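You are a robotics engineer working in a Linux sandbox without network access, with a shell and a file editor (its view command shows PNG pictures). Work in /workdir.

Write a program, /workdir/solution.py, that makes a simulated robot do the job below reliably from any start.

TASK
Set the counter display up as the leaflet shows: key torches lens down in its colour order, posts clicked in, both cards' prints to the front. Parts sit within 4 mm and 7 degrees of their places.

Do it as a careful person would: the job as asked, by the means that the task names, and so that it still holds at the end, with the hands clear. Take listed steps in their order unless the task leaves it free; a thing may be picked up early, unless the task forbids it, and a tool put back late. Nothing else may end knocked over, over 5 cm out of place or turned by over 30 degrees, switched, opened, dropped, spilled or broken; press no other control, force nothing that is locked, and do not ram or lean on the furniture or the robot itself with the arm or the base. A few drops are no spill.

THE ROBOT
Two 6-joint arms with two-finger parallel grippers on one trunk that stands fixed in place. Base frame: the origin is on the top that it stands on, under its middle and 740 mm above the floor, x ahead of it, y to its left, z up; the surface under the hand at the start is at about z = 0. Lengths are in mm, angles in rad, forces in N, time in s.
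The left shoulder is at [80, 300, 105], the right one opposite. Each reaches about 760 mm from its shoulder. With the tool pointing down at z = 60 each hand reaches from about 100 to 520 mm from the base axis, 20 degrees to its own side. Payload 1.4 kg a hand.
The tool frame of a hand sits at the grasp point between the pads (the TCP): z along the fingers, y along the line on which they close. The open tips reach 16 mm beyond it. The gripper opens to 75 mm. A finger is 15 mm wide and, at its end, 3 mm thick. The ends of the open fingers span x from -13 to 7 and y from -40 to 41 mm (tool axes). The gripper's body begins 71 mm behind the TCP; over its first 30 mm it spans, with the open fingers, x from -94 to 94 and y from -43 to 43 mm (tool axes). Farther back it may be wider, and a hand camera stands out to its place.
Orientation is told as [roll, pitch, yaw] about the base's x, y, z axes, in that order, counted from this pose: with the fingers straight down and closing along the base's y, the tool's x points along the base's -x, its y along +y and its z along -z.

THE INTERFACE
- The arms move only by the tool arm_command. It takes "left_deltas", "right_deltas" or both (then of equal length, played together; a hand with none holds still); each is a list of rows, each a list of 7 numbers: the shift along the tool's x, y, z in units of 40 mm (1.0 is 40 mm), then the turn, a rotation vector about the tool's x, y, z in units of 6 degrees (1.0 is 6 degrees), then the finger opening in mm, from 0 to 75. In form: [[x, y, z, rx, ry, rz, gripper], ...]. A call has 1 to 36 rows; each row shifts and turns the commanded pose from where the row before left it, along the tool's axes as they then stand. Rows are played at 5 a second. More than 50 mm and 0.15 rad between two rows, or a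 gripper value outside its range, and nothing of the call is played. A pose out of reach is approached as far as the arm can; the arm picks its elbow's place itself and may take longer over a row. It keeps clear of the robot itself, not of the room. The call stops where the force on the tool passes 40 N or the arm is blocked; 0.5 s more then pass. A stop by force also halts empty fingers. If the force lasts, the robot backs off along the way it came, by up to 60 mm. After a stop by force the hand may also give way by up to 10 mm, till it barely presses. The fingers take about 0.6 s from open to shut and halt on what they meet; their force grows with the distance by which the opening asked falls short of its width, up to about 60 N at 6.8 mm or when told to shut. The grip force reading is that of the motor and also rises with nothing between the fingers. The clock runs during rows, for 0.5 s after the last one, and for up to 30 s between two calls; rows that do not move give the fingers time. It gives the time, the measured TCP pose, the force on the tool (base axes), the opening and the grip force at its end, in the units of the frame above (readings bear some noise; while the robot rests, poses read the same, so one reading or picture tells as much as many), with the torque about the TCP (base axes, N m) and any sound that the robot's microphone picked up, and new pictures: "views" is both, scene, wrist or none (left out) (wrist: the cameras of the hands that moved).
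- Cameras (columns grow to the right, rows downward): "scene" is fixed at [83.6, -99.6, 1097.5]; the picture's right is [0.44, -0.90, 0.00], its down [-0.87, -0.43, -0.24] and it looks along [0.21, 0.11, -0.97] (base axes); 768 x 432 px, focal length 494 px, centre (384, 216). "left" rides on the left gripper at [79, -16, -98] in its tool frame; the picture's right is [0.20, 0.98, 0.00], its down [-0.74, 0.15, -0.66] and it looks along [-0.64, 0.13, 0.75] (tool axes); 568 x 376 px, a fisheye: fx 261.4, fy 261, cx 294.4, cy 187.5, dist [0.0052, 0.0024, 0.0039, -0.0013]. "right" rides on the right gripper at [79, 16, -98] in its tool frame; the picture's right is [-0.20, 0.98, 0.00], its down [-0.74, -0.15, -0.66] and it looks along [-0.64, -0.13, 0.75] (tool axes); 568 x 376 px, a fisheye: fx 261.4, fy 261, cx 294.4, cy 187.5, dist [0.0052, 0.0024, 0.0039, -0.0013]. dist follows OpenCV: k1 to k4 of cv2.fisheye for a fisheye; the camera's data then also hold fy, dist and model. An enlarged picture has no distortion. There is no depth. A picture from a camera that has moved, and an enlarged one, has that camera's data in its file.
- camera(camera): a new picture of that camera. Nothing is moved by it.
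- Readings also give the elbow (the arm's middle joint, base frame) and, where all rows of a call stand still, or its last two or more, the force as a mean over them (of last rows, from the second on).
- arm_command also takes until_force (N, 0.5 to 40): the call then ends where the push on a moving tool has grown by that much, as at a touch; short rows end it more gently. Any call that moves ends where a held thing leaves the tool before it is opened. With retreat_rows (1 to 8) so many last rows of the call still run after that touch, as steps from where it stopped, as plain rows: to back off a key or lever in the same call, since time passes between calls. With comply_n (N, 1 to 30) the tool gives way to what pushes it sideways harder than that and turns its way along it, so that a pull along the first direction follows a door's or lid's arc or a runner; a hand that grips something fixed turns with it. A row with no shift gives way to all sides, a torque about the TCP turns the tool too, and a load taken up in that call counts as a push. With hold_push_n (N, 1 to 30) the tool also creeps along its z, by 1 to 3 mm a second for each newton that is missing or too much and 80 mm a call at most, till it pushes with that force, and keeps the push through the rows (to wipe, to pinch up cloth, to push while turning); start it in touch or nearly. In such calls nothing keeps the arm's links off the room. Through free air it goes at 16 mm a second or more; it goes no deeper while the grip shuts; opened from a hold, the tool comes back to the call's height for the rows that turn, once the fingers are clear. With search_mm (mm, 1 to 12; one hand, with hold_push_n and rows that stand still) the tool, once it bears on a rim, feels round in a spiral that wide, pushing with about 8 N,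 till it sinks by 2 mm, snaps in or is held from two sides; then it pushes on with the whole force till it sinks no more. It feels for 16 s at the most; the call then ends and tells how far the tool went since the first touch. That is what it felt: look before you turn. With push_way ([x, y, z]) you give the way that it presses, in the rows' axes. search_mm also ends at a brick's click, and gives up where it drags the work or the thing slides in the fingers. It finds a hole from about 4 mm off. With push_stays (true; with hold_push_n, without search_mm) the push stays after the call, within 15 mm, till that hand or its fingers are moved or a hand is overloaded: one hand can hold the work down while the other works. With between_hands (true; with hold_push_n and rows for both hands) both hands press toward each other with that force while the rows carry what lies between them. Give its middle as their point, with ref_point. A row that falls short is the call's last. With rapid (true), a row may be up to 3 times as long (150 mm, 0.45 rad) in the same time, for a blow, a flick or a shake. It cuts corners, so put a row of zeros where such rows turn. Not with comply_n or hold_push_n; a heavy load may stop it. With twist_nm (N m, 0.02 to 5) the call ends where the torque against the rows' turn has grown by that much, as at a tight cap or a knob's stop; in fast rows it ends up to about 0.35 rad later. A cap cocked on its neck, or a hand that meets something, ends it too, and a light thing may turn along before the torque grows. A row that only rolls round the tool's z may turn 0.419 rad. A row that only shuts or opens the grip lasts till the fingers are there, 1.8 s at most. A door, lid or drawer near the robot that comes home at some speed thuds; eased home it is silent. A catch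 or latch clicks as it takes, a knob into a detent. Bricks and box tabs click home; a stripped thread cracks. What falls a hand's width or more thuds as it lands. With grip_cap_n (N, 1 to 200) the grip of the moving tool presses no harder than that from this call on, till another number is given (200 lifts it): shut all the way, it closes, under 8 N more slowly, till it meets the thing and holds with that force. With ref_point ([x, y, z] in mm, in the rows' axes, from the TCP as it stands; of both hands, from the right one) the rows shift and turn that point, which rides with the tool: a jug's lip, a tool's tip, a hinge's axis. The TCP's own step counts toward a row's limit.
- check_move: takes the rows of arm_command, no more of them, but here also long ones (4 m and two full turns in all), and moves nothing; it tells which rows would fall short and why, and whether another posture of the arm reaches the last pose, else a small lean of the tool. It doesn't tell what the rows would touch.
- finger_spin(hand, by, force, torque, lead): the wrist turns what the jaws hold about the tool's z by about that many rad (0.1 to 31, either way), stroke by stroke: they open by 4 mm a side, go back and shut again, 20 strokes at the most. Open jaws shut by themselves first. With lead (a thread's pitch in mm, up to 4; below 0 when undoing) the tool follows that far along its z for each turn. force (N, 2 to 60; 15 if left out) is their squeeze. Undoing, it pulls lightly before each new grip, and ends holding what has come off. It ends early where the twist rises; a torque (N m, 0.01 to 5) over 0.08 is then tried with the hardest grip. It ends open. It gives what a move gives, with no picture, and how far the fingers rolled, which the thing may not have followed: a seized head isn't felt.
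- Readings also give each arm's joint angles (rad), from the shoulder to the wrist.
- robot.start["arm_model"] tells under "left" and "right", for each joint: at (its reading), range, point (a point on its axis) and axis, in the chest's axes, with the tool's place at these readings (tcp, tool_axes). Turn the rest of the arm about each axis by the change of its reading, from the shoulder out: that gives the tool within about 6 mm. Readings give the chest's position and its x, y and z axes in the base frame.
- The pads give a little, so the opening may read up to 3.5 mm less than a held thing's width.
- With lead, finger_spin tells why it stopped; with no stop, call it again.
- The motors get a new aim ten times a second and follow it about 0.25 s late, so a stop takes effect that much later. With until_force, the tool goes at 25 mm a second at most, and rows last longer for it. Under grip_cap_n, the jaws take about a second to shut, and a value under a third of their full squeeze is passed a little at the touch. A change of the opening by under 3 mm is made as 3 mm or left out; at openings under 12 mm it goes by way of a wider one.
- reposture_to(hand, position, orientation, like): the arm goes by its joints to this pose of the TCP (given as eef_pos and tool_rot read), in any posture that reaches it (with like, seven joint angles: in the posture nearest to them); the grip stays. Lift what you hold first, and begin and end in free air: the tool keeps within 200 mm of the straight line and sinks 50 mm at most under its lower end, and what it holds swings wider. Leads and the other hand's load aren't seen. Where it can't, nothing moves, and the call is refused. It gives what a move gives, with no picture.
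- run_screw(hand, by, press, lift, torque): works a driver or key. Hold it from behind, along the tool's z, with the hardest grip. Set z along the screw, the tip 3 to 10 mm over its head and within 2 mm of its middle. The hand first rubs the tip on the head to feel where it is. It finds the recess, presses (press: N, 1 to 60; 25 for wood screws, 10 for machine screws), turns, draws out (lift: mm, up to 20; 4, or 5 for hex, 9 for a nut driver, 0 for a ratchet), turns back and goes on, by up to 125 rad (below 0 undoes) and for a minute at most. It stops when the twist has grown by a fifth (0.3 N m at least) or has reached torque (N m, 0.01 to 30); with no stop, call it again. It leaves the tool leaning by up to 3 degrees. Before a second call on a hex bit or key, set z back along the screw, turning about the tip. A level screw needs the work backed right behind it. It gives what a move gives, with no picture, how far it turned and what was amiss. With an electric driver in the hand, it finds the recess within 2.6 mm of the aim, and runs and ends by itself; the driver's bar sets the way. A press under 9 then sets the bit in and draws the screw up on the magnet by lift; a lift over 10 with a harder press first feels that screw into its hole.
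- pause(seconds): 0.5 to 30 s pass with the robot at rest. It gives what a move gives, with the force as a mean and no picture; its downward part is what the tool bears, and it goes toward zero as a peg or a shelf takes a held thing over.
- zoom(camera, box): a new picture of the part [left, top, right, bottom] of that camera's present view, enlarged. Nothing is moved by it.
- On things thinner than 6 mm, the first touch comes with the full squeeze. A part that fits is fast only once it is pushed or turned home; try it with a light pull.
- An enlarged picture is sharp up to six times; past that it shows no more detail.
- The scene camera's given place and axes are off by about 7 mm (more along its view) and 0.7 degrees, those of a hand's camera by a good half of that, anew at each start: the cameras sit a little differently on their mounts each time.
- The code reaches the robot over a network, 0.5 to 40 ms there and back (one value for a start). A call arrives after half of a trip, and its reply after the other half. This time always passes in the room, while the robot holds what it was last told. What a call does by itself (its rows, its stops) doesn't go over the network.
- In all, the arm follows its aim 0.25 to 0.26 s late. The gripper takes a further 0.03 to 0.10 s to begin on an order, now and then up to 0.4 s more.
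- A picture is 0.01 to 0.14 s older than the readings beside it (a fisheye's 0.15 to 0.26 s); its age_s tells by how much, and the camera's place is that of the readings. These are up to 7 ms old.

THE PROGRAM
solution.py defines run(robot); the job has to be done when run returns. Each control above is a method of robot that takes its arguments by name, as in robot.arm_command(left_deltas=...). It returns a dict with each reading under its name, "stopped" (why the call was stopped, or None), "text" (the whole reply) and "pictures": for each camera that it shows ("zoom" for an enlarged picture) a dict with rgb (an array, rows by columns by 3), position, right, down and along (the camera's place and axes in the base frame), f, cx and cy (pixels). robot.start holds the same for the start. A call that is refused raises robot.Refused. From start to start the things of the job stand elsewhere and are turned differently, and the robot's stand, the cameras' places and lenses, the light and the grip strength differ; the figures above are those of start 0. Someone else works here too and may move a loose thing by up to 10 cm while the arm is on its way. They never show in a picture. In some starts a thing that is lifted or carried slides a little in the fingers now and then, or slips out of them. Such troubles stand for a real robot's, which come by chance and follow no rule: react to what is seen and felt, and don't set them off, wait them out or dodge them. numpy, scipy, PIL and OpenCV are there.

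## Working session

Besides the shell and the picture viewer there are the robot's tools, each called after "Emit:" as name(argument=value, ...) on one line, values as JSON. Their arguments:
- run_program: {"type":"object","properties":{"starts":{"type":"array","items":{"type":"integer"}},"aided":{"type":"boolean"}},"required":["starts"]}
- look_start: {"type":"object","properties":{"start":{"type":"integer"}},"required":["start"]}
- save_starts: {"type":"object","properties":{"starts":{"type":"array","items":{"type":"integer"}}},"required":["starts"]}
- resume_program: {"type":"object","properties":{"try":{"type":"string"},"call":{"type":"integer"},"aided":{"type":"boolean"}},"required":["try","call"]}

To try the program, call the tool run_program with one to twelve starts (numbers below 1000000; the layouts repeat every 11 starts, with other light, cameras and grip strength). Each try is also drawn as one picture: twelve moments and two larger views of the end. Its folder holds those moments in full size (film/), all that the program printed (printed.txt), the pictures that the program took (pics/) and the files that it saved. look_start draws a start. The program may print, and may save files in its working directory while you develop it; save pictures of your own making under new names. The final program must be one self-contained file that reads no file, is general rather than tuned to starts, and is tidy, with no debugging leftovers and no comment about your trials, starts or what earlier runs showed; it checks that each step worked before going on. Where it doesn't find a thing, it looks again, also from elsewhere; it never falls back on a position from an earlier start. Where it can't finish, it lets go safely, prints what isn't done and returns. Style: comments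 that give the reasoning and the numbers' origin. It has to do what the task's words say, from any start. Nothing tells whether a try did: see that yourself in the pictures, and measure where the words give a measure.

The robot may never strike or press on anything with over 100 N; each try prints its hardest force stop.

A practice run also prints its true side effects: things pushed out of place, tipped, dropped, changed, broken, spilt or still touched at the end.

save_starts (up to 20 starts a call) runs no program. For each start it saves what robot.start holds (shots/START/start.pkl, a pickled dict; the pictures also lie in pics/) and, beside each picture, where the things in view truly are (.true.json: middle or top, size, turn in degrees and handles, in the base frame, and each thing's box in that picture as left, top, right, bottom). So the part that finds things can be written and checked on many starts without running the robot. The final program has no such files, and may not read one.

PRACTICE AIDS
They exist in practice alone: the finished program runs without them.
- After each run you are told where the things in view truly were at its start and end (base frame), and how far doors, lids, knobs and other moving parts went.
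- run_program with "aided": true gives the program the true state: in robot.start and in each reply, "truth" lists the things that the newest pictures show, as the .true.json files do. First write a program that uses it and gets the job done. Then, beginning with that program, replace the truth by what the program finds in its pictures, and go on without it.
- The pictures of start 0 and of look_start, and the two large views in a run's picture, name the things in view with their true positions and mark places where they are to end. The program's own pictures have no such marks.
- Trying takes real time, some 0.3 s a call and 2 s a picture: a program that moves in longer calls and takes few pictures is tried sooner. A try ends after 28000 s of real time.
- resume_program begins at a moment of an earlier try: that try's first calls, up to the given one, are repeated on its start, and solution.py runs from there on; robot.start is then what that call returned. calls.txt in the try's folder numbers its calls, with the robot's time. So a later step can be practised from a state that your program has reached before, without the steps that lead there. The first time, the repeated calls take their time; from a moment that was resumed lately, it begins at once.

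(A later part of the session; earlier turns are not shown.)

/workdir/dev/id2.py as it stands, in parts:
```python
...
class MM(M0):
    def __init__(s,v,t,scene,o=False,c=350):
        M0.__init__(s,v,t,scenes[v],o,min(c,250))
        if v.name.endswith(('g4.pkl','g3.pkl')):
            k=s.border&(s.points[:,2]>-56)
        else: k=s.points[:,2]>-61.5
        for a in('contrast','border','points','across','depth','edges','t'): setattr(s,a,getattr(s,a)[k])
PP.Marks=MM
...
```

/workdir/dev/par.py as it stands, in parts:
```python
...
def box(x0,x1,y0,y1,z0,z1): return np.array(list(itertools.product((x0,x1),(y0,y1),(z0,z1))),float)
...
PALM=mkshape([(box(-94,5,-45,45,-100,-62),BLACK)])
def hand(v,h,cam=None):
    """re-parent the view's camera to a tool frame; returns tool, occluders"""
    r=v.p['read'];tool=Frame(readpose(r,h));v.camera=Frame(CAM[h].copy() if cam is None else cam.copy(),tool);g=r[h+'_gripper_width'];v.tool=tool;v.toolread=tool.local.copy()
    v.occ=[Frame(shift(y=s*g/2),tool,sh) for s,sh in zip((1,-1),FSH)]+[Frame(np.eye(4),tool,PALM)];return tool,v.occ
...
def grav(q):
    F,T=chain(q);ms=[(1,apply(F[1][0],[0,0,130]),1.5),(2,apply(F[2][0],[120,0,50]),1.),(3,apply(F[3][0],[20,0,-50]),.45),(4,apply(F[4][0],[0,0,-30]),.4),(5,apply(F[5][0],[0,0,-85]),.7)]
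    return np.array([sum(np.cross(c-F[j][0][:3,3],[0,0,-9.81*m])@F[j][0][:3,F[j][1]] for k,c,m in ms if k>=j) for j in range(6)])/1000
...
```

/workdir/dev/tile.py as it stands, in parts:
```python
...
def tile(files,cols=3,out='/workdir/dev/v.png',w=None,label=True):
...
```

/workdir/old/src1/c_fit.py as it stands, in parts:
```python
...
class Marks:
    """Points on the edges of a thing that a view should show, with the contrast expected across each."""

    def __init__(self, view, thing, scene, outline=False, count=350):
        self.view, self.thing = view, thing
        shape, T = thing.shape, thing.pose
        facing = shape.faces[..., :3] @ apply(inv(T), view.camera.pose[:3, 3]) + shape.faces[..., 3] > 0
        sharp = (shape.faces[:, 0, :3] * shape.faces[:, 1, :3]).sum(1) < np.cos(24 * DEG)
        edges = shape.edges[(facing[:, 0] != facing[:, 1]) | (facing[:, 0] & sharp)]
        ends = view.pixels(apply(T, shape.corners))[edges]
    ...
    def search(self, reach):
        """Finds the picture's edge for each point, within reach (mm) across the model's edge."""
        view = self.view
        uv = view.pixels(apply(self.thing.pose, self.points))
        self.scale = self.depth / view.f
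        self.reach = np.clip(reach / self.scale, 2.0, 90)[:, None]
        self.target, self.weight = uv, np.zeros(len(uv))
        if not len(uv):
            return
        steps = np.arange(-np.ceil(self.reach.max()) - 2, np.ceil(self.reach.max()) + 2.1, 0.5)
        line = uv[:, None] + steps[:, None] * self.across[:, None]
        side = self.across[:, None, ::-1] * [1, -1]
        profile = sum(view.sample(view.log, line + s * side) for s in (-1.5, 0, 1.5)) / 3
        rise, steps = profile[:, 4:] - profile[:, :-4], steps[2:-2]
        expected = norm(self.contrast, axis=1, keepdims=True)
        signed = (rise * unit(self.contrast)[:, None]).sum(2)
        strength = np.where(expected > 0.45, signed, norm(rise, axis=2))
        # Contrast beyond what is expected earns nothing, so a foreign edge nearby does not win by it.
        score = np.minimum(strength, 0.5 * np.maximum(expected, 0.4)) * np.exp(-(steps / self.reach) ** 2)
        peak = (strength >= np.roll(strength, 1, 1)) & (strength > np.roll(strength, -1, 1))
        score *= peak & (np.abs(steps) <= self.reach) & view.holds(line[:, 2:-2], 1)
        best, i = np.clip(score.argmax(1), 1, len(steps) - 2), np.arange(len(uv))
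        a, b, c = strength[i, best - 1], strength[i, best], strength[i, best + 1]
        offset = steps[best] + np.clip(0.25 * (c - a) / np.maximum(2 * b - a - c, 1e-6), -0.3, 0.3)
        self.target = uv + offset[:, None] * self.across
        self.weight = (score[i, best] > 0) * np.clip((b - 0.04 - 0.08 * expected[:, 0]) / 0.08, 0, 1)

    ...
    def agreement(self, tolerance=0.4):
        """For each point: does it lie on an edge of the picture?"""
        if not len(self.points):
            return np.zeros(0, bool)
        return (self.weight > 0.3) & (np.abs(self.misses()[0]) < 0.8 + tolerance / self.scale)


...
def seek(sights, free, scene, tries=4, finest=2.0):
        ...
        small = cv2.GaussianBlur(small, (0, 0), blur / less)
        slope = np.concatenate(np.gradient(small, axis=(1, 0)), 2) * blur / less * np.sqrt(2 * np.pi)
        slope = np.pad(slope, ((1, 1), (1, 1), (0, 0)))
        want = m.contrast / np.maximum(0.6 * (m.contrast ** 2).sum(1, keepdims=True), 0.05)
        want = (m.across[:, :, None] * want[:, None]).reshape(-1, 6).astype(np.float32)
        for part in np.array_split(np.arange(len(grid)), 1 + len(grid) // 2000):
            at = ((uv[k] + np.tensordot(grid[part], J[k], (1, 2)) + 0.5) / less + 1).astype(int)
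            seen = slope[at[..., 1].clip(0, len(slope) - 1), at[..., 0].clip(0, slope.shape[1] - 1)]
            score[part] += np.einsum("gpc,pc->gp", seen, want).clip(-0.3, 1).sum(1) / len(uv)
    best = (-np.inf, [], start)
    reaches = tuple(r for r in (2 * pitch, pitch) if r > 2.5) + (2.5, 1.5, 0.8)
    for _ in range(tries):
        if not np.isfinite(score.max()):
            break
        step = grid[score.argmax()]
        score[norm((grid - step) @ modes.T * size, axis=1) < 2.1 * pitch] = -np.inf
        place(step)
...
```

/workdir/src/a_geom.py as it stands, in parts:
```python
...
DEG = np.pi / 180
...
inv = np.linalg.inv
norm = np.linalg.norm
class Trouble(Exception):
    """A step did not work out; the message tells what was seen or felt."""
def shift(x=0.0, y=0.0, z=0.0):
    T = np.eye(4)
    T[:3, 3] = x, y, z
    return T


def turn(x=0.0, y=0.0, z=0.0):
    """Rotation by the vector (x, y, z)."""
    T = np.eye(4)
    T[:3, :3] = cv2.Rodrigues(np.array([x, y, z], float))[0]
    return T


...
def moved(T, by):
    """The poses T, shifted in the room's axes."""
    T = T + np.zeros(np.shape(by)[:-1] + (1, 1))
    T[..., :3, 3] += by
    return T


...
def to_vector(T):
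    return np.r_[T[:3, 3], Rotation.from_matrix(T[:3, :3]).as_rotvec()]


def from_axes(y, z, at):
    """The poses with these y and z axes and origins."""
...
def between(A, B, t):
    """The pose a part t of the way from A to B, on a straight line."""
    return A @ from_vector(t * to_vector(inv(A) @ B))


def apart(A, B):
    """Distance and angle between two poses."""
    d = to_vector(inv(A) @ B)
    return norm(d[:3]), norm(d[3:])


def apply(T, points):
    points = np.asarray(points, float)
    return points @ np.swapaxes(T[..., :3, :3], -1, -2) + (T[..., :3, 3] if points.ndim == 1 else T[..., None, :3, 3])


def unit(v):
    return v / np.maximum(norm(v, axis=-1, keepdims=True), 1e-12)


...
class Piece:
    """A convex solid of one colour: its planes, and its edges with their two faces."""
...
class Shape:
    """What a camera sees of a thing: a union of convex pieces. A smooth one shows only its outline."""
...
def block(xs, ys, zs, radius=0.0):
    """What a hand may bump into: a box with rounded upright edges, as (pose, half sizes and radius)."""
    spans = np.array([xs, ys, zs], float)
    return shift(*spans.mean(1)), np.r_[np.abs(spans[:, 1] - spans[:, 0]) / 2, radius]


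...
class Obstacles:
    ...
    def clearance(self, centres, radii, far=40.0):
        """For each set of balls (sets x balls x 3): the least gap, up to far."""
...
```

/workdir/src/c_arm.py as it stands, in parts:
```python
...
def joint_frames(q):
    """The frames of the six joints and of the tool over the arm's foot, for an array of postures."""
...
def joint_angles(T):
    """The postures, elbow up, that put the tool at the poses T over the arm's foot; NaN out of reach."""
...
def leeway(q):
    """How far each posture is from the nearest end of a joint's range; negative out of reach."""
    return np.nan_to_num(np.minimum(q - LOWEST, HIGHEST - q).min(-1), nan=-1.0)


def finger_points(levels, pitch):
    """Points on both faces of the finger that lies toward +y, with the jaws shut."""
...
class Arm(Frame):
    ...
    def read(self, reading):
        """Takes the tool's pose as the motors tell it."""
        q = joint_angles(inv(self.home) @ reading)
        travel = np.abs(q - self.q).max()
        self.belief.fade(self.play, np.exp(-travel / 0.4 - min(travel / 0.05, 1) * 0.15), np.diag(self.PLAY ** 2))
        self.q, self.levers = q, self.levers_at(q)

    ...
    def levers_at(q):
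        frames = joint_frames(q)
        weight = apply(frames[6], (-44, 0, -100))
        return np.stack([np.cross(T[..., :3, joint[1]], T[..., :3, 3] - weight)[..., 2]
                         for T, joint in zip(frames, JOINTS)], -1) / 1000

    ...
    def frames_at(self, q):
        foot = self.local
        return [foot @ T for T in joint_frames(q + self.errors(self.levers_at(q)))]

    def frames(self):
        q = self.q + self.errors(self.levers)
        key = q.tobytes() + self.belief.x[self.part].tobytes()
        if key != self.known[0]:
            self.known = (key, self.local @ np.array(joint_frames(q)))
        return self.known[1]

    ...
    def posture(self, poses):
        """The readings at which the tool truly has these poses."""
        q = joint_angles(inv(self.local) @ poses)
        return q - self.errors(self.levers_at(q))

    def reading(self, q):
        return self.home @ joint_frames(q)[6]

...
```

View /workdir/dev/v17.png

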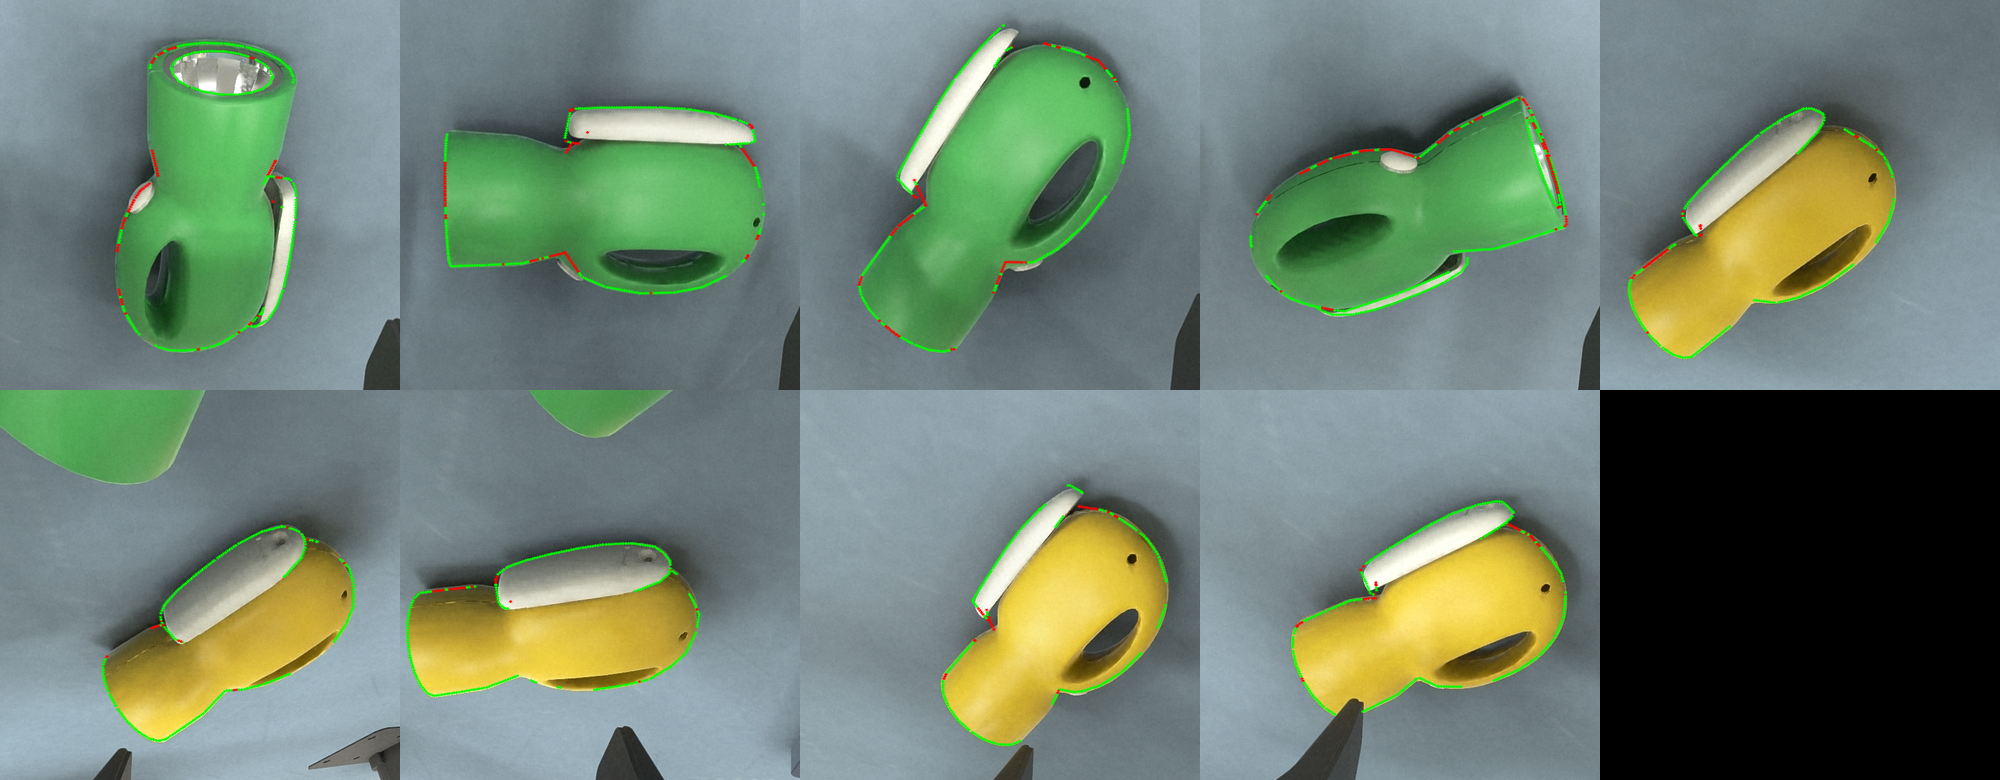

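```bash
cd /workdir; cat > src/d_parts.py <<'E'
# ----------------------------------------------------------------------------
# The parts. All sizes were measured by fitting these shapes to close pictures. Each has its origin in the
# middle of its underside, x to the right and y to the back as it stands in the display.
# ----------------------------------------------------------------------------
COLOURS = {"table": (135, 155, 168), "navy": (70, 76, 100), "black": (62, 62, 60), "white": (215, 212, 200),
           "grey": (135, 135, 133), "red": (200, 55, 50), "yellow": (220, 178, 45), "green": (70, 170, 80),
           "purple": (150, 85, 190), "blue": (45, 75, 150)}
TORCH_COLOURS = ("red", "yellow", "green", "purple")
HALF_TURN = turn(z=np.pi)
BASE_TOP, RACK_TOP, POST_LENGTH, GROOVE_FOOT, CUP_DEPTH = 9.8, 6.0, 155.0, 92.0, 15.0
CUPS = (-72, -24, 24, 72)


def plate(hx, hy, radius, top, y=0.0):
    arc = radius * np.array([(np.cos(a) - 1, np.sin(a) - 1) for a in np.linspace(0, np.pi / 2, 5)]) + [hx, hy]
    return [(sx * u, y + sy * v, z) for u, v in arc for sx, sy, z in box((1, -1), (1, -1), (0, top))]


def wall(thickness, foot, top, lead):
    """The section of a wall round a seat, from the inside out, with its chamfered lead-in."""
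    return [(0, foot), (thickness, foot), (thickness, top), (lead, top), (0, top - 1.15 * lead)]


def collar(x, y, hx, hy, section):
    """Four walls round a seat with the inner half sizes hx and hy."""
    outer = section[1][0]
    return ([[(x + e * (hx + outer), y + s * (hy + u), z) for u, z in section for e in (1, -1)] for s in (1, -1)]
            + [[(x + s * (hx + u), y + e * hy, z) for u, z in section for e in (1, -1)] for s in (1, -1)])


def cup(x, foot, sides=20):
    # The polygon is a little wider than the circle, so that it has the same mean radius.
    angles, wider = np.linspace(0, 2 * np.pi, sides + 1), 1 + (np.pi / sides) ** 2 / 3
    return [[(x + wider * (13.63 + u) * np.cos(a), wider * (13.63 + u) * np.sin(a), z)
             for u, z in wall(3.37, foot, foot + CUP_DEPTH, 1.6) for a in pair] for pair in zip(angles, angles[1:])]


def oval(hx, front, back, z, power=2.0, sides=20):
    """A level section; a power over 2 makes it squarer than an ellipse."""
    angles = np.arange(sides) * 2 * np.pi / sides
    c, s = np.cos(angles), np.sin(angles)
    r = (np.abs(c) ** power + np.abs(s) ** power) ** (-1 / power)
    return np.c_[hx * r * c, (back + front) / 2 + (back - front) / 2 * r * s, np.full(sides, z)]


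def painted(solids, colour):
    return [Piece(corners, colour) for corners in solids]


def outline_of(blocks, colour):
    """A rough shape from blocks."""
    return Shape([Piece(apply(T, np.array(plate(hx, hy, r, 2 * hz)) - [0, 0, hz]), colour) for T, (hx, hy, hz, r) in blocks])


def pinches(at, closing, approach, width, depth, leans, cost=0.0, room=8.0):
    """Grasps (tool pose, width, opening, cost) that take a spot depth mm behind the fingertips.

    A positive lean tilts the hand toward its camera. The finger is a wedge whose middle runs 20 degrees off
    the tool's z, so a lean near that centres it on the spot and gives the camera its best view."""
    pad = shift(0.34 * depth - 1, 0, 0.94 * depth - TIP)
    return [(from_axes(sign * np.array(closing), approach, np.array(at, float)) @ turn(y=-lean * DEG) @ pad,
             width, min(width + 2 * room, 75), cost + ((lean - 15) / (35 if lean > 15 else 25)) ** 2)
            for sign in (1, -1) for lean in leans]


def level(angle):
    return np.array([np.cos(angle * DEG), np.sin(angle * DEG), 0])


def lying(shape, *turns):
    """The poses in which a shape rests on the table after these turns."""
    return [moved(T, -Z * apply(T, shape.corners)[:, 2].min()) for T in turns]


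class Kind:
    """One sort of part: how it looks, what room it takes, how it rests and how it may be taken."""

    def __init__(self, name, shape, blocks, rests=(np.eye(4),), grasps=(), squeeze=25, twins=(np.eye(4),)):
        self.name, self.shape, self.blocks, self.rests = name, shape, blocks, rests
        self.squeeze, self.twins, self.colour = squeeze, twins, shape.pieces[0].colour
        self.sketch = shape if len(shape.pieces) < 12 else outline_of(blocks, self.colour)
        if grasps:
            self.grasps, self.widths, self.openings, self.costs = map(np.array, zip(*grasps))
        # Points along the blocks' edges, for the room that it needs while it is carried.
        points = []
        for T, size in blocks:
            for k in range(3):
                spans = [(-h, h) for h in size[:3]]
                spans[k] = np.linspace(-size[k], size[k], 2 + int(size[k] / 15))
                points.append(apply(T, box(*spans)))
        self.points = np.unique(np.vstack(points).round(3), axis=0)


LEANS = (-45, -30, -15, 0, 12, 24, 36, 48, 60)
ALL_LEANS = range(-60, 121, 15)
ON_SIDES = (turn(x=np.pi / 2), turn(x=-np.pi / 2))
BOTH_WAYS = (np.eye(4), HALF_TURN)


def base_kind():
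    solids = [plate(116, 72, 6, BASE_TOP)] + collar(0, -63.2, 40.6, 2, wall(3.7, BASE_TOP, 19.6, 1.5))
    blocks = [block((-116, 116), (-72, 72), (0, BASE_TOP), 6), block((-44.3, 44.3), (-68.9, -57.5), (0, 19.6))]
    for y in (20.9, -29.1):
        solids += collar(0, y, 96.65, 20.63, wall(3.2, BASE_TOP, 14.7, 1.2))
    for x in (-100, 100):
        solids += collar(x, 59.05, 9.2, 7.2, wall(3.6, BASE_TOP, 30, 1.5))
        blocks += [block((x - 12.8, x + 12.8), (48.2, 69.9), (0, 30)), block((0.966 * x, x), (-53, 44.7), (0, 14.7))]
    blocks += [block((-100, 100), ys, (0, 14.7)) for ys in ((-53, -49.7), (-8.5, 0.3), (41.5, 44.7))]
    # It is too wide for the hand; the two ribs between its pockets run over its centre of mass.
    grasps = pinches((0, -4.1, 13.4), Y, -Z, 8.8, 1.5, (0, 8, 16), room=9)
    return Kind("base", Shape(painted(solids, "navy")), blocks, grasps=grasps, squeeze=60)


def step_kind(name, height):
    deck = height - CUP_DEPTH
    shape = Shape(painted([box((-96, 96), (-20, 20), (0, deck))] + [p for x in CUPS for p in cup(x, deck)], "white"))
    blocks = [block((-96, 96), (-20, 20), (0, deck))] + [block((x - 17, x + 17), (-17, 17), (deck, height), 17) for x in CUPS]
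    grasps = pinches((0, 0, max(deck - 10, 5)), Y, -Z, 40, 8 if deck > 15 else 1.5, LEANS, room=6)
    for x, angle in itertools.product(CUPS[1:3], range(0, 180, 30)):
        grasps += pinches((x, 0, height - 5), level(angle), -Z, 34, 6, LEANS, 0.5 + deck / 30, room=4.5)
    for side in (Y, -Y):  # for a step that lies on its side
        grasps += pinches((0, 0, deck / 2) + 8 * side, Z, -side, deck, 8, LEANS, 2, room=6)
    grasps += pinches((0, 0, deck / 2), Y, Z, 40, 8, LEANS, 2, room=6)
    return Kind(name, shape, blocks, lying(shape, np.eye(4), *ON_SIDES, turn(x=np.pi)), grasps, 35, BOTH_WAYS)


def torch_kind(colour):
    """Its z runs from the lens to the tail, and its white crank lies toward -y."""
    head = [oval(r, -r, r, z) for r, z in ((12.7, 0), (12.45, 7), (12.05, 14), (10.4, 22))]
    body = [oval(*s, 2.3) for s in ((9.9, -10, 10.4, 22), (10, -13.5, 14.6, 26), (10.5, -14.5, 17, 31), (11, -15, 18.2, 38),
                                    (11, -15, 18.1, 45), (10.3, -14.6, 16.9, 51), (8.3, -12.2, 14.6, 56),
                                    (6.2, -7.9, 11.3, 59.5), (2.8, -1.8, 6.7, 62.4))]
    rim = oval(5.6, 22, 59, 0, 3)[:, :2]
    crank = [(x, -12.4, z) for x, z in rim] + [
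        (0.82 * x, -17.7 + 2.6 * max(0, (z - 40.5) / 18.5) ** 2 - 0.024 * (z - 40.5), 40.5 + 0.95 * (z - 40.5)) for x, z in rim]
    lens = np.vstack([oval(8.9, -8.9, 8.9, z) for z in (-0.05, 1)])
    shape = Shape(painted([np.vstack(head), np.vstack(body)], colour) + [Piece(crank, "white"), Piece(lens, "white")], True)
    blocks = [block((-12.6, 12.6), (-12.6, 12.6), (0, 23), 12.6), block((-11, 11), (-15, 18), (25, 56), 10),
              block((-7, 7), (-10, 13), (56, 62.5), 6), block((-5.5, 5.5), (-18, -12), (22, 59), 3)]
    # It lies on its head's rim and its body, rolled 15 degrees toward the crank.
    rests = [shift(z=12.6) @ turn(y=93 * DEG) @ turn(z=roll * DEG) for roll in (165, 15)] + [np.eye(4)]
    # The flats of the body are for setting it in; the head is for picking it up. Neither touches the crank or
    # the switch beside the neck.
    grasps = [(T, w, o, cost + 3 * (T[1, 0] > 0)) for T, w, o, cost in pinches((0, 0, 42), X, -Z, 22, 10, (0, 15, 25, 35, 50))]
    for angle in (-30, -15, 0, 15, 30, 150, 165, 180, 195, 210):
        grasps += pinches((0, 0, 8), level(angle + 90), -level(angle), 24.8, 7.5, LEANS)
    return Kind(colour + " torch", shape, blocks, rests, grasps, 20)


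def post_kind():
    top = POST_LENGTH
    lips = [[(x * hx, s * y, z) for x in (1, -1) for hx, y, z in (
        (9, 2.1, GROOVE_FOOT), (9, 7, GROOVE_FOOT), (9, 7, top - 3), (9, 2.1, top - 3), (8, 6, top), (8, 3.65, top))] for s in (1, -1)]
    web = [(x * hx, s * 2.1, z) for x in (1, -1) for s in (1, -1) for hx, z in ((3.1, GROOVE_FOOT), (3.1, top - 3.2), (1.55, top))]
    shape = Shape(painted([box((-9, 9), (-7, 7), (0, GROOVE_FOOT)), web] + lips, "white"))
    grasps = []
    for closing, across, width in ((X, Y, 18), (Y, X, 14)):
        grasps += pinches((0, 0, top - 16), closing, -Z, width, 10, LEANS + (75,))
        for side in (across, -across):
            grasps += pinches((0, 0, 85), closing, side, width, 3.5, LEANS, 2)
    return Kind("post", shape, [block((-9, 9), (-7, 7), (0, top))],
                lying(shape, np.eye(4), ON_SIDES[0], turn(y=np.pi / 2)), grasps, 40, BOTH_WAYS)


def card_kind(name, hx, height, prints):
    """A card with the patches of its print, (colour, corners), on the side toward -y."""
    face = [(s * x, z) for s in (1, -1) for x, z in ((hx - 2, 0), (hx, 2), (hx, height))]
    pieces = [Piece([(x, y, z) for x, z in face for y in (-1.5, 1.5)], "white")]
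    pieces += [Piece([(x, y, z) for x, z in corners for y in (-1.52 - 0.01 * k, -1.4)], colour)
               for k, (colour, corners) in enumerate(prints)]
    shape = Shape(pieces)
    grasps = pinches((0, 0, height - 5), Y, -Z, 3, 5, range(-60, 61, 10), room=7)
    for side in (Y, -Y):  # for a card that lies flat
        grasps += pinches((0, 0, height / 2) + 0.3 * side, Z, -side, height, 0.5, (0,), 4, room=6)
    return Kind(name, shape, [block((-hx, hx), (-1.5, 1.5), (0, height))], lying(shape, np.eye(4), *ON_SIDES), grasps, 20)


def cap_kind():
    shape = Shape([Piece([(a * x, b * y, z) for a in (1, -1) for b in (1, -1)
                          for x, y, z in ((12, 10, 0), (12, 10, 12), (8.5, 6.5, 16))], "navy")])
    grasps = []
    for closing, width in ((X, 24), (Y, 20)):
        grasps += pinches((0, 0, 8), closing, -Z, width, 4, range(-45, 226, 15))
    rests = lying(shape, np.eye(4), ON_SIDES[0], turn(y=np.pi / 2), turn(x=np.pi))
    return Kind("cap", shape, [block((-12, 12), (-10, 10), (0, 16))], rests, grasps, 20, BOTH_WAYS)


def rack_kind():
    """The holder in which the posts and cards stand at first; its origin is under the price card."""
    solids, blocks = [plate(124, 44, 3, RACK_TOP, 26)], [block((-124, 124), (-18, 70), (0, RACK_TOP))]
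    grasps = []
    for x, y, hx, hy, top in ((-100, 0, 9.8, 7.8, 26), (100, 0, 9.8, 7.8, 26), (0, 0, 40.8, 2.1, 16), (0, 52, 97.2, 2.1, 20)):
        solids += collar(x, y, hx, hy, wall(3.2, RACK_TOP, top, 1.2))
        blocks.append(block((x - hx - 3.2, x + hx + 3.2), (y - hy - 3.2, y + hy + 3.2), (0, top)))
        if x:
            grasps += pinches((x, 0, 18), X, -Z, 26, 6, LEANS) + pinches((x, 0, 18), Y, -Z, 22, 6, LEANS)
    return Kind("rack", Shape(painted(solids, "grey")), blocks, grasps=grasps, squeeze=60)


def patch(xs, zs):
    return list(itertools.product(xs, zs))


BASE, RACK, POST, CAP = base_kind(), rack_kind(), post_kind(), cap_kind()
LOW_STEP, TALL_STEP = step_kind("low step", 23), step_kind("tall step", 47)
TORCHES = {colour: torch_kind(colour) for colour in TORCH_COLOURS}
HEADER = card_kind("header card", 96.5, 60, [("blue", patch((-88, 88), (3, 57)))])
PRICE = card_kind("price card", 40, 34, [("red", patch((-37, 37), (3, 31)))])
FINGER_SHAPES = [Shape(painted([finger_points(pair, 100) * [1, side, 1] for pair in zip(FINGER[:, 0], FINGER[1:, 0])], "black"))
                 for side in (1, -1)]
WRIST_SHAPE = outline_of([block(*PALM), block((-77, -11), (-33, 33), (-166, -100), 33)], "black")
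LINK_SHAPES = {k: Shape([Piece(np.vstack([box(*[(v - 0.8 * r, v + 0.8 * r) for v in ball]) for *ball, r in balls]), "black")])
               for k, balls in LINK_BALLS.items()}
E
cat > src/e_fit.py <<'E'
# ----------------------------------------------------------------------------
# Fitting shapes to the edges in pictures
# ----------------------------------------------------------------------------
NAMES = list(COLOURS)
LOG_COLOURS = np.log(np.array(list(COLOURS.values()), float))


class Fixture:
    """A shape that is fast on a frame, or in the room."""

    def __init__(self, shape, local, parent=None):
        self.shape, self.local, self.parent = shape, local, parent

    @property
    def pose(self):
        return self.local if self.parent is None else self.parent.pose @ self.local

    def twists(self):
        return self.parent.twists()


class View:
    """A picture without distortion, the frame of its camera (z along the view) and what may show in it."""

    def __init__(self, picture, camera, scene):
        self.rgb, self.camera, self.scene, self.f = picture["rgb"], camera, scene, picture["f"]
        # The centre is told from the picture's corner, pixels are counted from their middle.
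        self.centre = np.array([picture["cx"], picture["cy"]]) - 0.5
        self.size = np.array(self.rgb.shape[1::-1])
        # In logarithms an edge on the dark base counts as much as one on a white step.
        self.log = np.log(cv2.GaussianBlur(self.rgb.astype(np.float32), (0, 0), 0.7) + 12)

    def pixels(self, points):
        c = apply(inv(self.camera.pose), points)
        return c[..., :2] / np.maximum(c[..., 2:], 1.0) * self.f + self.centre

    def rays(self, pixels):
        xy = (np.asarray(pixels, float) - self.centre) / self.f
        return np.concatenate([xy, np.ones_like(xy[..., :1])], -1) @ self.camera.pose[:3, :3].T

    def on_level(self, pixels, z):
        eye, rays = self.camera.pose[:3, 3], self.rays(pixels)
        return eye + rays * (z - eye[2]) / np.minimum(rays[..., 2:], -1e-6)

    def holds(self, pixels, margin=0):
        return ((pixels >= margin) & (pixels <= self.size - 1 - margin)).all(-1)

    def sample(self, pixels):
        p = pixels.astype(np.float32)
        return cv2.remap(self.log, p[..., 0], p[..., 1], cv2.INTER_LINEAR, borderMode=cv2.BORDER_REPLICATE)

    def cast(self, pixels, things):
        """What the model shows at these pixels: depth, thing (-1 for the table), normal and colour."""
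        C, rays = self.camera.pose, self.rays(pixels)
        depth = np.minimum(-C[2, 3] / np.minimum(rays[:, 2], -1e-6), 1e4) + 3
        owner, colour, normal = np.full(len(rays), -1), np.zeros(len(rays), int), np.tile(Z, (len(rays), 1))
        for i, thing in enumerate(things):
            T, shape = thing.pose, thing.shape
            seen = apply(inv(C) @ T, shape.corners)
            if seen[:, 2].max() < 1:
                continue
            uv = seen[:, :2] / np.maximum(seen[:, 2:], 0.01) * self.f + self.centre
            near = np.flatnonzero(((pixels >= uv.min(0)) & (pixels <= uv.max(0))).all(1))
            if not len(near):
                continue
            low, high = np.minimum.reduceat(uv, shape.first), np.maximum.reduceat(uv, shape.first)
            u, v = pixels[near].T
            within = (u >= low[:, :1]) & (u <= high[:, :1]) & (v >= low[:, 1:]) & (v <= high[:, 1:])
            eye, local = apply(inv(T), C[:3, 3]), rays[near] @ T[:3, :3]
            for p in np.flatnonzero(within.any(1)):
                piece, k = shape.pieces[p], np.flatnonzero(within[p])
                slope = local[k] @ piece.planes[:, :3].T + 1e-12
                t = -(piece.planes[:, :3] @ eye + piece.planes[:, 3]) / slope
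                enters = np.where(slope < 0, t, -np.inf)
                first, k = enters.max(1), near[k]
                hit = (first < np.where(slope > 0, t, np.inf).min(1)) & (first > 0) & (first < depth[k])
                k = k[hit]
                depth[k], owner[k], colour[k] = first[hit], i, NAMES.index(piece.colour)
                normal[k] = piece.planes[enters[hit].argmax(1), :3] @ T[:3, :3].T
        return depth, owner, normal, colour


class Marks:
    """Points on the edges of a thing that a view should show, with the contrast expected across each."""

    def __init__(self, view, thing, outline=False, count=300):
        self.view, self.thing = view, thing
        shape, T = thing.shape, thing.pose
        facing = shape.faces[..., :3] @ apply(inv(T), view.camera.pose[:3, 3]) + shape.faces[..., 3] > 0
        sharp = (shape.faces[:, 0, :3] * shape.faces[:, 1, :3]).sum(1) < np.cos(24 * DEG)
        edges = shape.edges[(facing[:, 0] != facing[:, 1]) | (facing[:, 0] & sharp)]
        ends = view.pixels(apply(T, shape.corners))[edges]
        length = np.minimum(norm(ends[:, 1] - ends[:, 0], axis=1), 2000)
        along = np.cumsum(length)
        at = np.arange(1.0, length.sum(), max(2.0, length.sum() / (20 * count)))
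        k = np.searchsorted(along, at)
        edges, t = edges[k], ((along[k] - at) / length[k])[:, None]
        across = unit(ends[k, 1] - ends[k, 0])[:, ::-1] * [1, -1]
        points = shape.corners[edges[:, 0]] * t + shape.corners[edges[:, 1]] * (1 - t)
        depth = apply(inv(view.camera.pose) @ T, points)[:, 2]
        uv = view.pixels(apply(T, points))
        k = np.flatnonzero(view.holds(uv, 4) & (depth > 20))
        k = k[::max(1, len(k) // (3 * count))]
        # An edge shows where the two rays beside it meet different surfaces and nothing lies before it.
        scene = [thing] + [other for other in view.scene if other is not thing]
        beside = np.vstack([uv[k] - 0.4 * across[k], uv[k] + 0.4 * across[k]])
        (d0, d1), (o0, o1), (n0, n1), (c0, c1) = (np.split(a, 2) for a in view.cast(beside, scene))
        shows = (np.minimum(d0, d1) > depth[k] * (1 - 3 / view.f) - 0.4) & ((o0 == 0) | (o1 == 0))
        crease = ((n0 * n1).sum(1) < np.cos(24 * DEG)) & (not (outline or shape.smooth))
        keep = np.flatnonzero(shows & ((c0 != c1) | crease))
        keep = keep[::max(1, round(len(keep) / count))]
        # Light comes from above: an upright face is about two thirds as bright as a level one.
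        self.contrast = (LOG_COLOURS[c1] - LOG_COLOURS[c0] + 0.4 * (n1[:, 2:] - n0[:, 2:]))[keep]
        self.border, k = (c0 != c1)[keep], k[keep]
        self.points, self.across, self.scale = points[k], across[k], depth[k] / view.f
        self.edges, self.t = edges[k], t[k]
        self.target, self.weight = uv[k], np.zeros(len(k))

    def __len__(self):
        return len(self.points)

    def search(self, reach):
        """Finds the picture's edge for each point, within reach (mm) across the model's edge."""
        view = self.view
        uv = view.pixels(apply(self.thing.pose, self.points))
        reach = np.clip(reach / self.scale, 2.0, 90)[:, None]
        steps = np.arange(-np.ceil(reach.max()) - 2, np.ceil(reach.max()) + 2.1, 0.5)
        line = uv[:, None] + steps[:, None] * self.across[:, None]
        side = self.across[:, None, ::-1] * [1, -1]
        profile = sum(view.sample(line + s * side) for s in (-1.5, 0, 1.5)) / 3
        rise, steps = profile[:, 4:] - profile[:, :-4], steps[2:-2]
        expected = norm(self.contrast, axis=1, keepdims=True)
        strength = np.where(expected > 0.45, (rise * unit(self.contrast)[:, None]).sum(2), norm(rise, axis=2))
        # Contrast beyond what is expected earns nothing, so a foreign edge nearby does not win by it.
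        score = np.minimum(strength, 0.5 * np.maximum(expected, 0.4)) * np.exp(-(steps / reach) ** 2)
        peak = (strength >= np.roll(strength, 1, 1)) & (strength > np.roll(strength, -1, 1))
        score *= peak & (np.abs(steps) <= reach) & view.holds(line[:, 2:-2], 1)
        best, i = np.clip(score.argmax(1), 1, len(steps) - 2), np.arange(len(uv))
        a, b, c = strength[i, best - 1], strength[i, best], strength[i, best + 1]
        offset = steps[best] + np.clip(0.25 * (c - a) / np.maximum(2 * b - a - c, 1e-6), -0.3, 0.3)
        self.target = uv + offset[:, None] * self.across
        self.weight = (score[i, best] > 0) * np.clip((b - 0.04 - 0.08 * expected[:, 0]) / 0.08, 0, 1)

    def projection(self):
        """The points' pixels, and how those move with a twist of the thing (points x 2 x 6)."""
        C, points = self.view.camera.pose, apply(self.thing.pose, self.points)
        c = apply(inv(C), points)
        xy = c[:, :2] / c[:, 2:]
        g = (C[:3, :2].T - xy[:, :, None] * C[:3, 2]) * self.view.f / c[:, 2:, None]
        return xy * self.view.f + self.view.centre, np.concatenate([g, np.cross(points[:, None], g)], 2)

    def misses(self):
        uv, J = self.projection()
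        return ((uv - self.target) * self.across).sum(1), (J * self.across[:, :, None]).sum(1)

    def equations(self, width):
        """The normal equations for the twist; points more than width (mm) off their edge count little."""
        miss, J = self.misses()
        w = self.weight / (1 + (miss / (0.4 + width / self.scale)) ** 2) ** 2
        # A point is good to half a pixel and 0.25 mm, but neighbours err alike: all count as 25 at the most.
        w *= min(1, 25 / len(self)) / (0.25 + (0.25 / self.scale) ** 2)
        return J.T @ (J * w[:, None]), J.T @ (w * miss)

    def agreement(self):
        """For each point: does it lie on an edge of the picture?"""
        return (self.weight > 0.3) & (np.abs(self.misses()[0]) < 0.8 + 0.4 / self.scale)


class Fit:
    """The belief's errors that bring some things onto a view's edges. The belief takes them only on accept."""

    def __init__(self, view, things, covariance):
        self.view, self.things, self.P = view, things, covariance
        self.belief = view.camera.belief
        self.start = self.x = self.belief.x.copy()
        self.marks, self.match, self.surprise = [], 0.0, 0.0

    def mark(self, outline, count):
        self.marks = [m for m in (Marks(self.view, thing, outline, count) for thing in self.things) if len(m) > 5]
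        if self.marks:
            self.A = np.vstack([m.thing.twists() - self.view.camera.twists() for m in self.marks])
        return bool(self.marks)

    def update(self, P):
        """The Kalman step from the start, under the covariance P: new errors, new covariance's loss, gain."""
        PA = P @ self.A.T
        S = self.A @ PA
        K = inv(np.eye(len(S)) + self.H @ S)
        return self.start + PA @ (K @ self.pull), (PA, K), self.pull @ S @ K @ self.pull

    def refine(self, x, reaches, count=300):
        """Wide searches use only edges between colours, which cannot be mistaken for a rib beside them."""
        self.belief.x, self.match = x.copy(), 0.0
        for reach in reaches:
            if not self.mark(reach > 1.6, count):
                break
            for widths in ((0.6, 0.3), (0.3, 0.2)):
                for m in self.marks:
                    m.search(reach)
                for width in widths:
                    H, g = zip(*[m.equations(width * reach) for m in self.marks])
                    self.H = block_diag(*H)
                    self.pull = self.H @ self.A @ (self.belief.x - self.start) - np.concatenate(g)
                    self.belief.x, (_, K), _ = self.update(self.P)
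        else:
            hits = np.concatenate([m.agreement() for m in self.marks])
            self.match = hits.sum() / (len(hits) + 6)
            self.surprise = (K @ self.pull) @ self.A @ (self.belief.x - self.start)
        self.x, self.belief.x = self.belief.x, self.start.copy()
        return self.match - 0.004 * self.surprise

    def seek(self, tries=4):
        """Tries a grid over what the covariance allows, and refines the best few of its points."""
        if not self.mark(True, 120):
            return self
        uv, J = zip(*[m.projection() for m in self.marks])
        uv, scale = np.vstack(uv), np.concatenate([m.scale for m in self.marks])
        root = np.linalg.cholesky(self.P + np.diag(1e-6 * np.diag(self.P) + 1e-14))
        J = np.concatenate([j @ a for j, a in zip(J, np.split(self.A @ root, len(J)))])
        # Only a few mixtures of the errors move the picture much; the grid runs along those.
        _, size, modes = np.linalg.svd((J * scale[:, None, None]).reshape(-1, len(root)), full_matrices=False)
        size, modes = np.maximum(size[:6] / np.sqrt(len(uv)), 1e-6), modes[:6]
        pitch = max(1.5, 1.5 * np.median(scale))
        while np.prod(2 * np.floor(2.6 * size / pitch) + 1) > 20000:
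            pitch *= 1.1
        grid = np.array(list(itertools.product(*[np.arange(-(2.6 * s // pitch), 2.6 * s // pitch + 1) * pitch / s for s in size])))
        grid, J = grid[norm(grid, axis=1) < 3], J @ modes.T
        less = max(1.0, 0.4 * pitch / np.median(scale))
        small = cv2.resize(self.view.log, None, fx=1 / less, fy=1 / less, interpolation=cv2.INTER_AREA)
        slope = np.concatenate(np.gradient(cv2.GaussianBlur(small, (0, 0), 1.5), axis=(1, 0)), 2) * 1.5 * np.sqrt(2 * np.pi)
        slope = np.pad(slope, ((1, 1), (1, 1), (0, 0)))
        contrast, across = (np.vstack([getattr(m, key) for m in self.marks]) for key in ("contrast", "across"))
        want = contrast / np.maximum(0.6 * (contrast ** 2).sum(1, keepdims=True), 0.05)
        want = (across[:, :, None] * want[:, None]).reshape(-1, 6).astype(np.float32)
        score = -0.004 * (grid ** 2).sum(1)
        for part in np.array_split(np.arange(len(grid)), 1 + len(grid) // 1000):
            at = ((uv + np.tensordot(grid[part], J, (1, 2)) + 0.5) / less + 1).astype(int)
            seen = slope[at[..., 1].clip(0, len(slope) - 1), at[..., 0].clip(0, slope.shape[1] - 1)]
            score[part] += np.einsum("gpc,pc->gp", seen, want).clip(-0.3, 1).mean(1)
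        reaches = [r for r in (2 * pitch, pitch) if r > 2.5] + [2.5, 1.5, 0.8]
        best = (self.refine(self.start, reaches, 150), self.x)
        for _ in range(tries):
            if best[0] > 0.85 or not np.isfinite(score.max()):
                break
            step = grid[score.argmax()]
            score[norm((grid - step) * size, axis=1) < 2.1 * pitch] = -np.inf
            worth = self.refine(self.start + root @ (step @ modes), reaches, 150)
            if worth > best[0]:
                best = (worth, self.x)
        self.refine(best[1], (1.2, 0.7))
        return self

    def accept(self):
        """Keeps the result. Things are taken to have stayed put unless the picture speaks against it."""
        belief = self.belief
        stayed = self.update(self.P)[2] - self.update(belief.P)[2] < 16
        P = belief.P if stayed else self.P
        belief.x, (PA, K), _ = self.update(P)
        P = P - PA @ K @ self.H @ PA.T
        belief.P = (P + P.T) / 2
        return stayed
E
cat > src/g_hand.py <<'E'
# ----------------------------------------------------------------------------
# Moving a hand
# ----------------------------------------------------------------------------
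def pose_in(reply, side):
    T = shift(*reply[side + "_eef_pos"])
    T[:3, :3] = Rotation.from_euler("xyz", reply[side + "_tool_rot"]).as_matrix()
    return T @ POINTING_DOWN


def camera_in(picture):
    T = shift(*picture["position"])
    T[:3, :3] = Rotation.from_matrix(np.array([picture["right"], picture["down"], picture["along"]]).T).as_matrix()
    return T


def straight(A, B, pace, swing=0.12):
    """Poses from A to B, at most pace mm and swing rad apart."""
    distance, angle = apart(A, B)
    n = int(np.ceil(max(distance / pace, angle / swing, 1)))
    return [between(A, B, (k + 1) / n) for k in range(n)]


class Hand(Arm):
    """An arm with its controls. It keeps the commanded pose, since rows count from there."""

    # A joint comes to rest this far behind its command (rad); measured on stairs of small steps.
    FRICTION = np.array([0.002, 0.0035, 0.002, 0.004, 0.0045, 0.0045])
    # Points whose travel stands for that of the whole hand.
    OUTLIERS = np.array([(0, 0, 0), (90, 0, -100), (-90, 0, -100), (-44, 0, -200)], float)

    def __init__(self, cell, side, start):
        foot = np.add(start["chest position"], start["arm_model"][side]["point"][0])
        super().__init__(cell.belief, side, shift(*foot[:2].round()))
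        self.cell, self.aim, self.ordered = cell, pose_in(start, side), 75.0
        self.droop, self.force = np.zeros(6), np.zeros(3)
        self.take(start)

    def take(self, reply):
        self.read(pose_in(reply, self.side))
        self.opening, self.force = reply[self.side + "_gripper_width"], np.array(reply[self.side + "_contact_force"])

    def bodies(self):
        """What the cameras see of the arm; the fingers come first."""
        # The pads give a little, so a held thing is wider than the opening reads.
        fingers = [Fixture(shape, shift(y=side * self.opening / 2), self) for side, shape in zip((1, -1), FINGER_SHAPES)]
        return fingers + [Fixture(WRIST_SHAPE, np.eye(4), self)] + [
            Fixture(shape, self.frames()[k]) for k, shape in LINK_SHAPES.items()]

    def load(self):
        return None if self.held is None else apply(self.held.local, self.held.kind.points)

    def command(self, poses, opening=None, **options):
        """Plays poses, given as the motors read them. Returns the last reply."""
        self.ordered = self.ordered if opening is None else float(opening)
        for first in range(0, len(poses), 36):
            part = poses[first:first + 36]
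            steps = [to_vector(inv(a) @ b) for a, b in zip([self.aim] + part, part)]
            rows = [[*map(float, d[:3] / 40), *map(float, d[3:] / (6 * DEG)), self.ordered] for d in steps]
            reply = self.cell.call("arm_command", **{self.side + "_deltas": rows}, **options)
            short = "out of reach" in reply["text"]
            # After a stop, a row that fell short or a call that feels its way, the command is where the tool is.
            gave = reply["stopped"] or short or "hold_push_n" in options
            self.aim = self.reading(self.q) if gave else part[-1]
            if self.held is not None and self.ordered == 0 and self.opening < max(self.held_width - 6, 0.8):
                raise Dropped(f"the {self.held.name} has left the {self.side} hand")
            if short or (reply["stopped"] and "until_force" not in options):
                raise Trouble(f"the {self.side} arm stopped short: {reply['stopped'] or 'out of reach'}")
        return reply

    def jaws(self, opening, squeeze=200):
        """Opens to that width, or shuts with that force."""
        self.command([self.aim] * 2, opening, grip_cap_n=squeeze)

    def aim_at(self, pose):
        """The command under which the tool comes to rest at this true pose, and the posture there."""
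        q = self.posture(pose)
        if leeway(q) < -0.02:
            raise Trouble(f"the {self.side} arm cannot reach a pose")
        lead = self.droop + self.FRICTION * np.tanh((q - self.q) / 0.004)
        return self.reading(np.clip(q + lead, LOWEST, HIGHEST)), q

    def glide(self, pose, pace=20.0, free=True, **options):
        """Goes straight to a true pose. In free air, what it misses by goes into the next aim."""
        aim, q = self.aim_at(pose)
        reply = self.command(straight(self.aim, aim, pace), **options)
        if free:
            self.droop = np.clip(self.droop + 0.6 * (q - self.q), -0.06, 0.06)
        return reply

    def settle(self, pose, near, point=(0, 0, 0), axis=Z, tries=5):
        """Goes to a pose till a point of the tool is that near to its place, and twice as near across an axis."""
        for _ in range(tries):
            miss = apply(self.pose, point) - apply(pose, point)
            along = miss @ axis
            if norm(miss - along * axis) < near and abs(along) < 2 * near and apart(self.pose, pose)[1] < 0.015 * near:
                return
            self.glide(pose)

    def strides(self, a, b):
        """How far the hand goes (mm) between postures."""
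        points = [apply(joint_frames(q)[6], self.OUTLIERS) for q in (a, b)]
        return norm(points[0] - points[1], axis=-1).max(-1)

    def route(self, goal, obstacles, opening, margin=18.0):
        """Postures from here to the goal that keep the margin: the shortest way over a net of trial postures."""
        ends, load = np.array([self.q, goal]), self.load()
        at_ends = self.clearance(ends, obstacles, opening, load)

        def spare(q):
            # Close to an end the way needs little more room than the end itself has.
            needed = np.min([0.8 * min(gap, 1.25 * gap) - 1 + 0.2 * self.strides(q, end) for gap, end in zip(at_ends, ends)], 0)
            return self.clearance(q, obstacles, opening, load) - np.minimum(needed, margin)

        def leg(a, b):
            return np.linspace(a, b, 3 + int(np.abs(b - a) @ (500, 500, 400, 250, 200, 100) / 20))

        if spare(leg(*ends)).min() > 0:
            return ends
        random, tools = self.cell.random, self.frames_at(ends)[6]
        raised = [moved(T, way * d) for T in tools for way in (Z, -T[:3, 2]) for d in (15, 35, 60, 100, 150)]
        raised = self.posture(np.array(raised))
        for count in (40, 100, 250):
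            along = np.clip(random.uniform(-0.3, 1.3, (6 * count, 1)), 0, 1)
            nodes = ends[0] + along * (goal - ends[0]) + random.normal(size=(6 * count, 6)) * random.uniform(0.05, 0.6, (6 * count, 1))
            nodes = np.vstack([raised, nodes])
            nodes = nodes[leeway(nodes) > 0.02]
            nodes = np.vstack([ends, nodes[spare(nodes) > 0][:count]])
            lengths = norm((nodes[:, None] - nodes) * (1, 1, 1, 0.7, 0.7, 0.4), axis=2) + 0.05
            clear = set()
            for _ in range(4 * count):
                total, before = dijkstra(lengths, indices=0, return_predecessors=True)
                if not np.isfinite(total[1]):
                    break
                way = [1]
                while way[0]:
                    way.insert(0, before[way[0]])
                for a, b in zip(way, way[1:]):
                    if (a, b) not in clear and spare(leg(nodes[a], nodes[b])).min() <= 0:
                        lengths[a, b] = lengths[b, a] = np.inf
                        break
                    clear.add((a, b))
                else:
                    return nodes[way]
        raise Trouble(f"no free way for the {self.side} arm")

    def travel(self, goal, opening=None):
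        """Goes to a posture round all that is known, more slowly where there is little room."""
        opening = self.opening if opening is None else opening
        obstacles = self.cell.obstacles(self, transit=True)
        widest = max(opening, self.opening)
        way, poses = self.route(goal, obstacles, widest), []
        gentle = 0.5 if self.held is not None and self.held.kind.squeeze > 50 else 1.0
        for a, b in zip(way, way[1:]):
            q = np.linspace(a, b, 60)
            tools = self.reading(q)
            pace = np.clip(self.clearance(q[1:], obstacles, widest, self.load()) + 10, 15, 45)
            swing = Rotation.from_matrix(np.swapaxes(tools[1:, :3, :3], 1, 2) @ tools[:-1, :3, :3]).magnitude()
            rows = np.maximum.reduce([self.strides(q[1:], q[:-1]) / pace, swing / 0.13, np.full(59, np.abs(b - a).max() / 59 / 0.16)])
            rows = np.r_[0, np.cumsum(rows)] / gentle + 1e-9 * np.arange(60)
            # Half a row at each end of a leg eases the start and keeps the late arm from cutting the corner.
            at = np.linspace(0, rows[-1], 2 * int(np.ceil(rows[-1])) + 1)
            t = np.interp(np.r_[at[1::2], rows[-1]], rows, np.linspace(0, 1, 60))
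            poses += list(self.reading(a + t[:, None] * (b - a)))
        self.command(straight(self.aim, poses[0], 20) + poses[1:], None if self.held else opening)
        self.droop = np.clip(goal - self.q - self.FRICTION * np.tanh((goal - way[-2]) / 0.004), -0.06, 0.06) * 0.7


class Dropped(Trouble):
    """A held thing has left the hand."""
E
cat > dev/build.py <<'E'
import glob,sys
def source(skip=()):
    return '\n\n'.join(open(f).read() for f in sorted(glob.glob('/workdir/src/*.py')) if f.split('/')[-1][0] not in skip)
if __name__=='__main__':
    open(sys.argv[1] if len(sys.argv)>1 else '/workdir/dev/lib.py','w').write(source())
E
python3 dev/build.py; cd dev; time python3 -c "
from lib import *
for k in (BASE,RACK,POST,CAP,LOW_STEP,TALL_STEP,TORCHES['red'],HEADER,PRICE): print(k.name,len(k.grasps),len(k.points),len(k.shape.pieces))
q=np.array([[.3,.4,1.3,1.1,.2,.5]]);print(joint_angles(joint_frames(q)[6]),Arm.levers_at(q),len(Arm.FINE),len(Arm.COARSE))
import par;print(par.grav(q[0]))"
```

```text
base 6 220 21
rack 72 112 17
post 112 28 4
cap 76 8 1
low step 288 100 81
tall step 288 104 81
red torch 190 44 4
header card 30 40 2
price card 30 20 2
[[0.3 0.4 1.3 1.1 0.2 0.5]] [[ 0.00000000e+00  4.00051112e-01  2.97244670e-01  4.65561219e-02
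  -1.24107422e-02  1.42108547e-17]] 164 28
[ 0.    9.01  5.7   0.65 -0.13 -0.  ]
real	0m0.917s
user	0m0.885s
sys	0m0.089s
```

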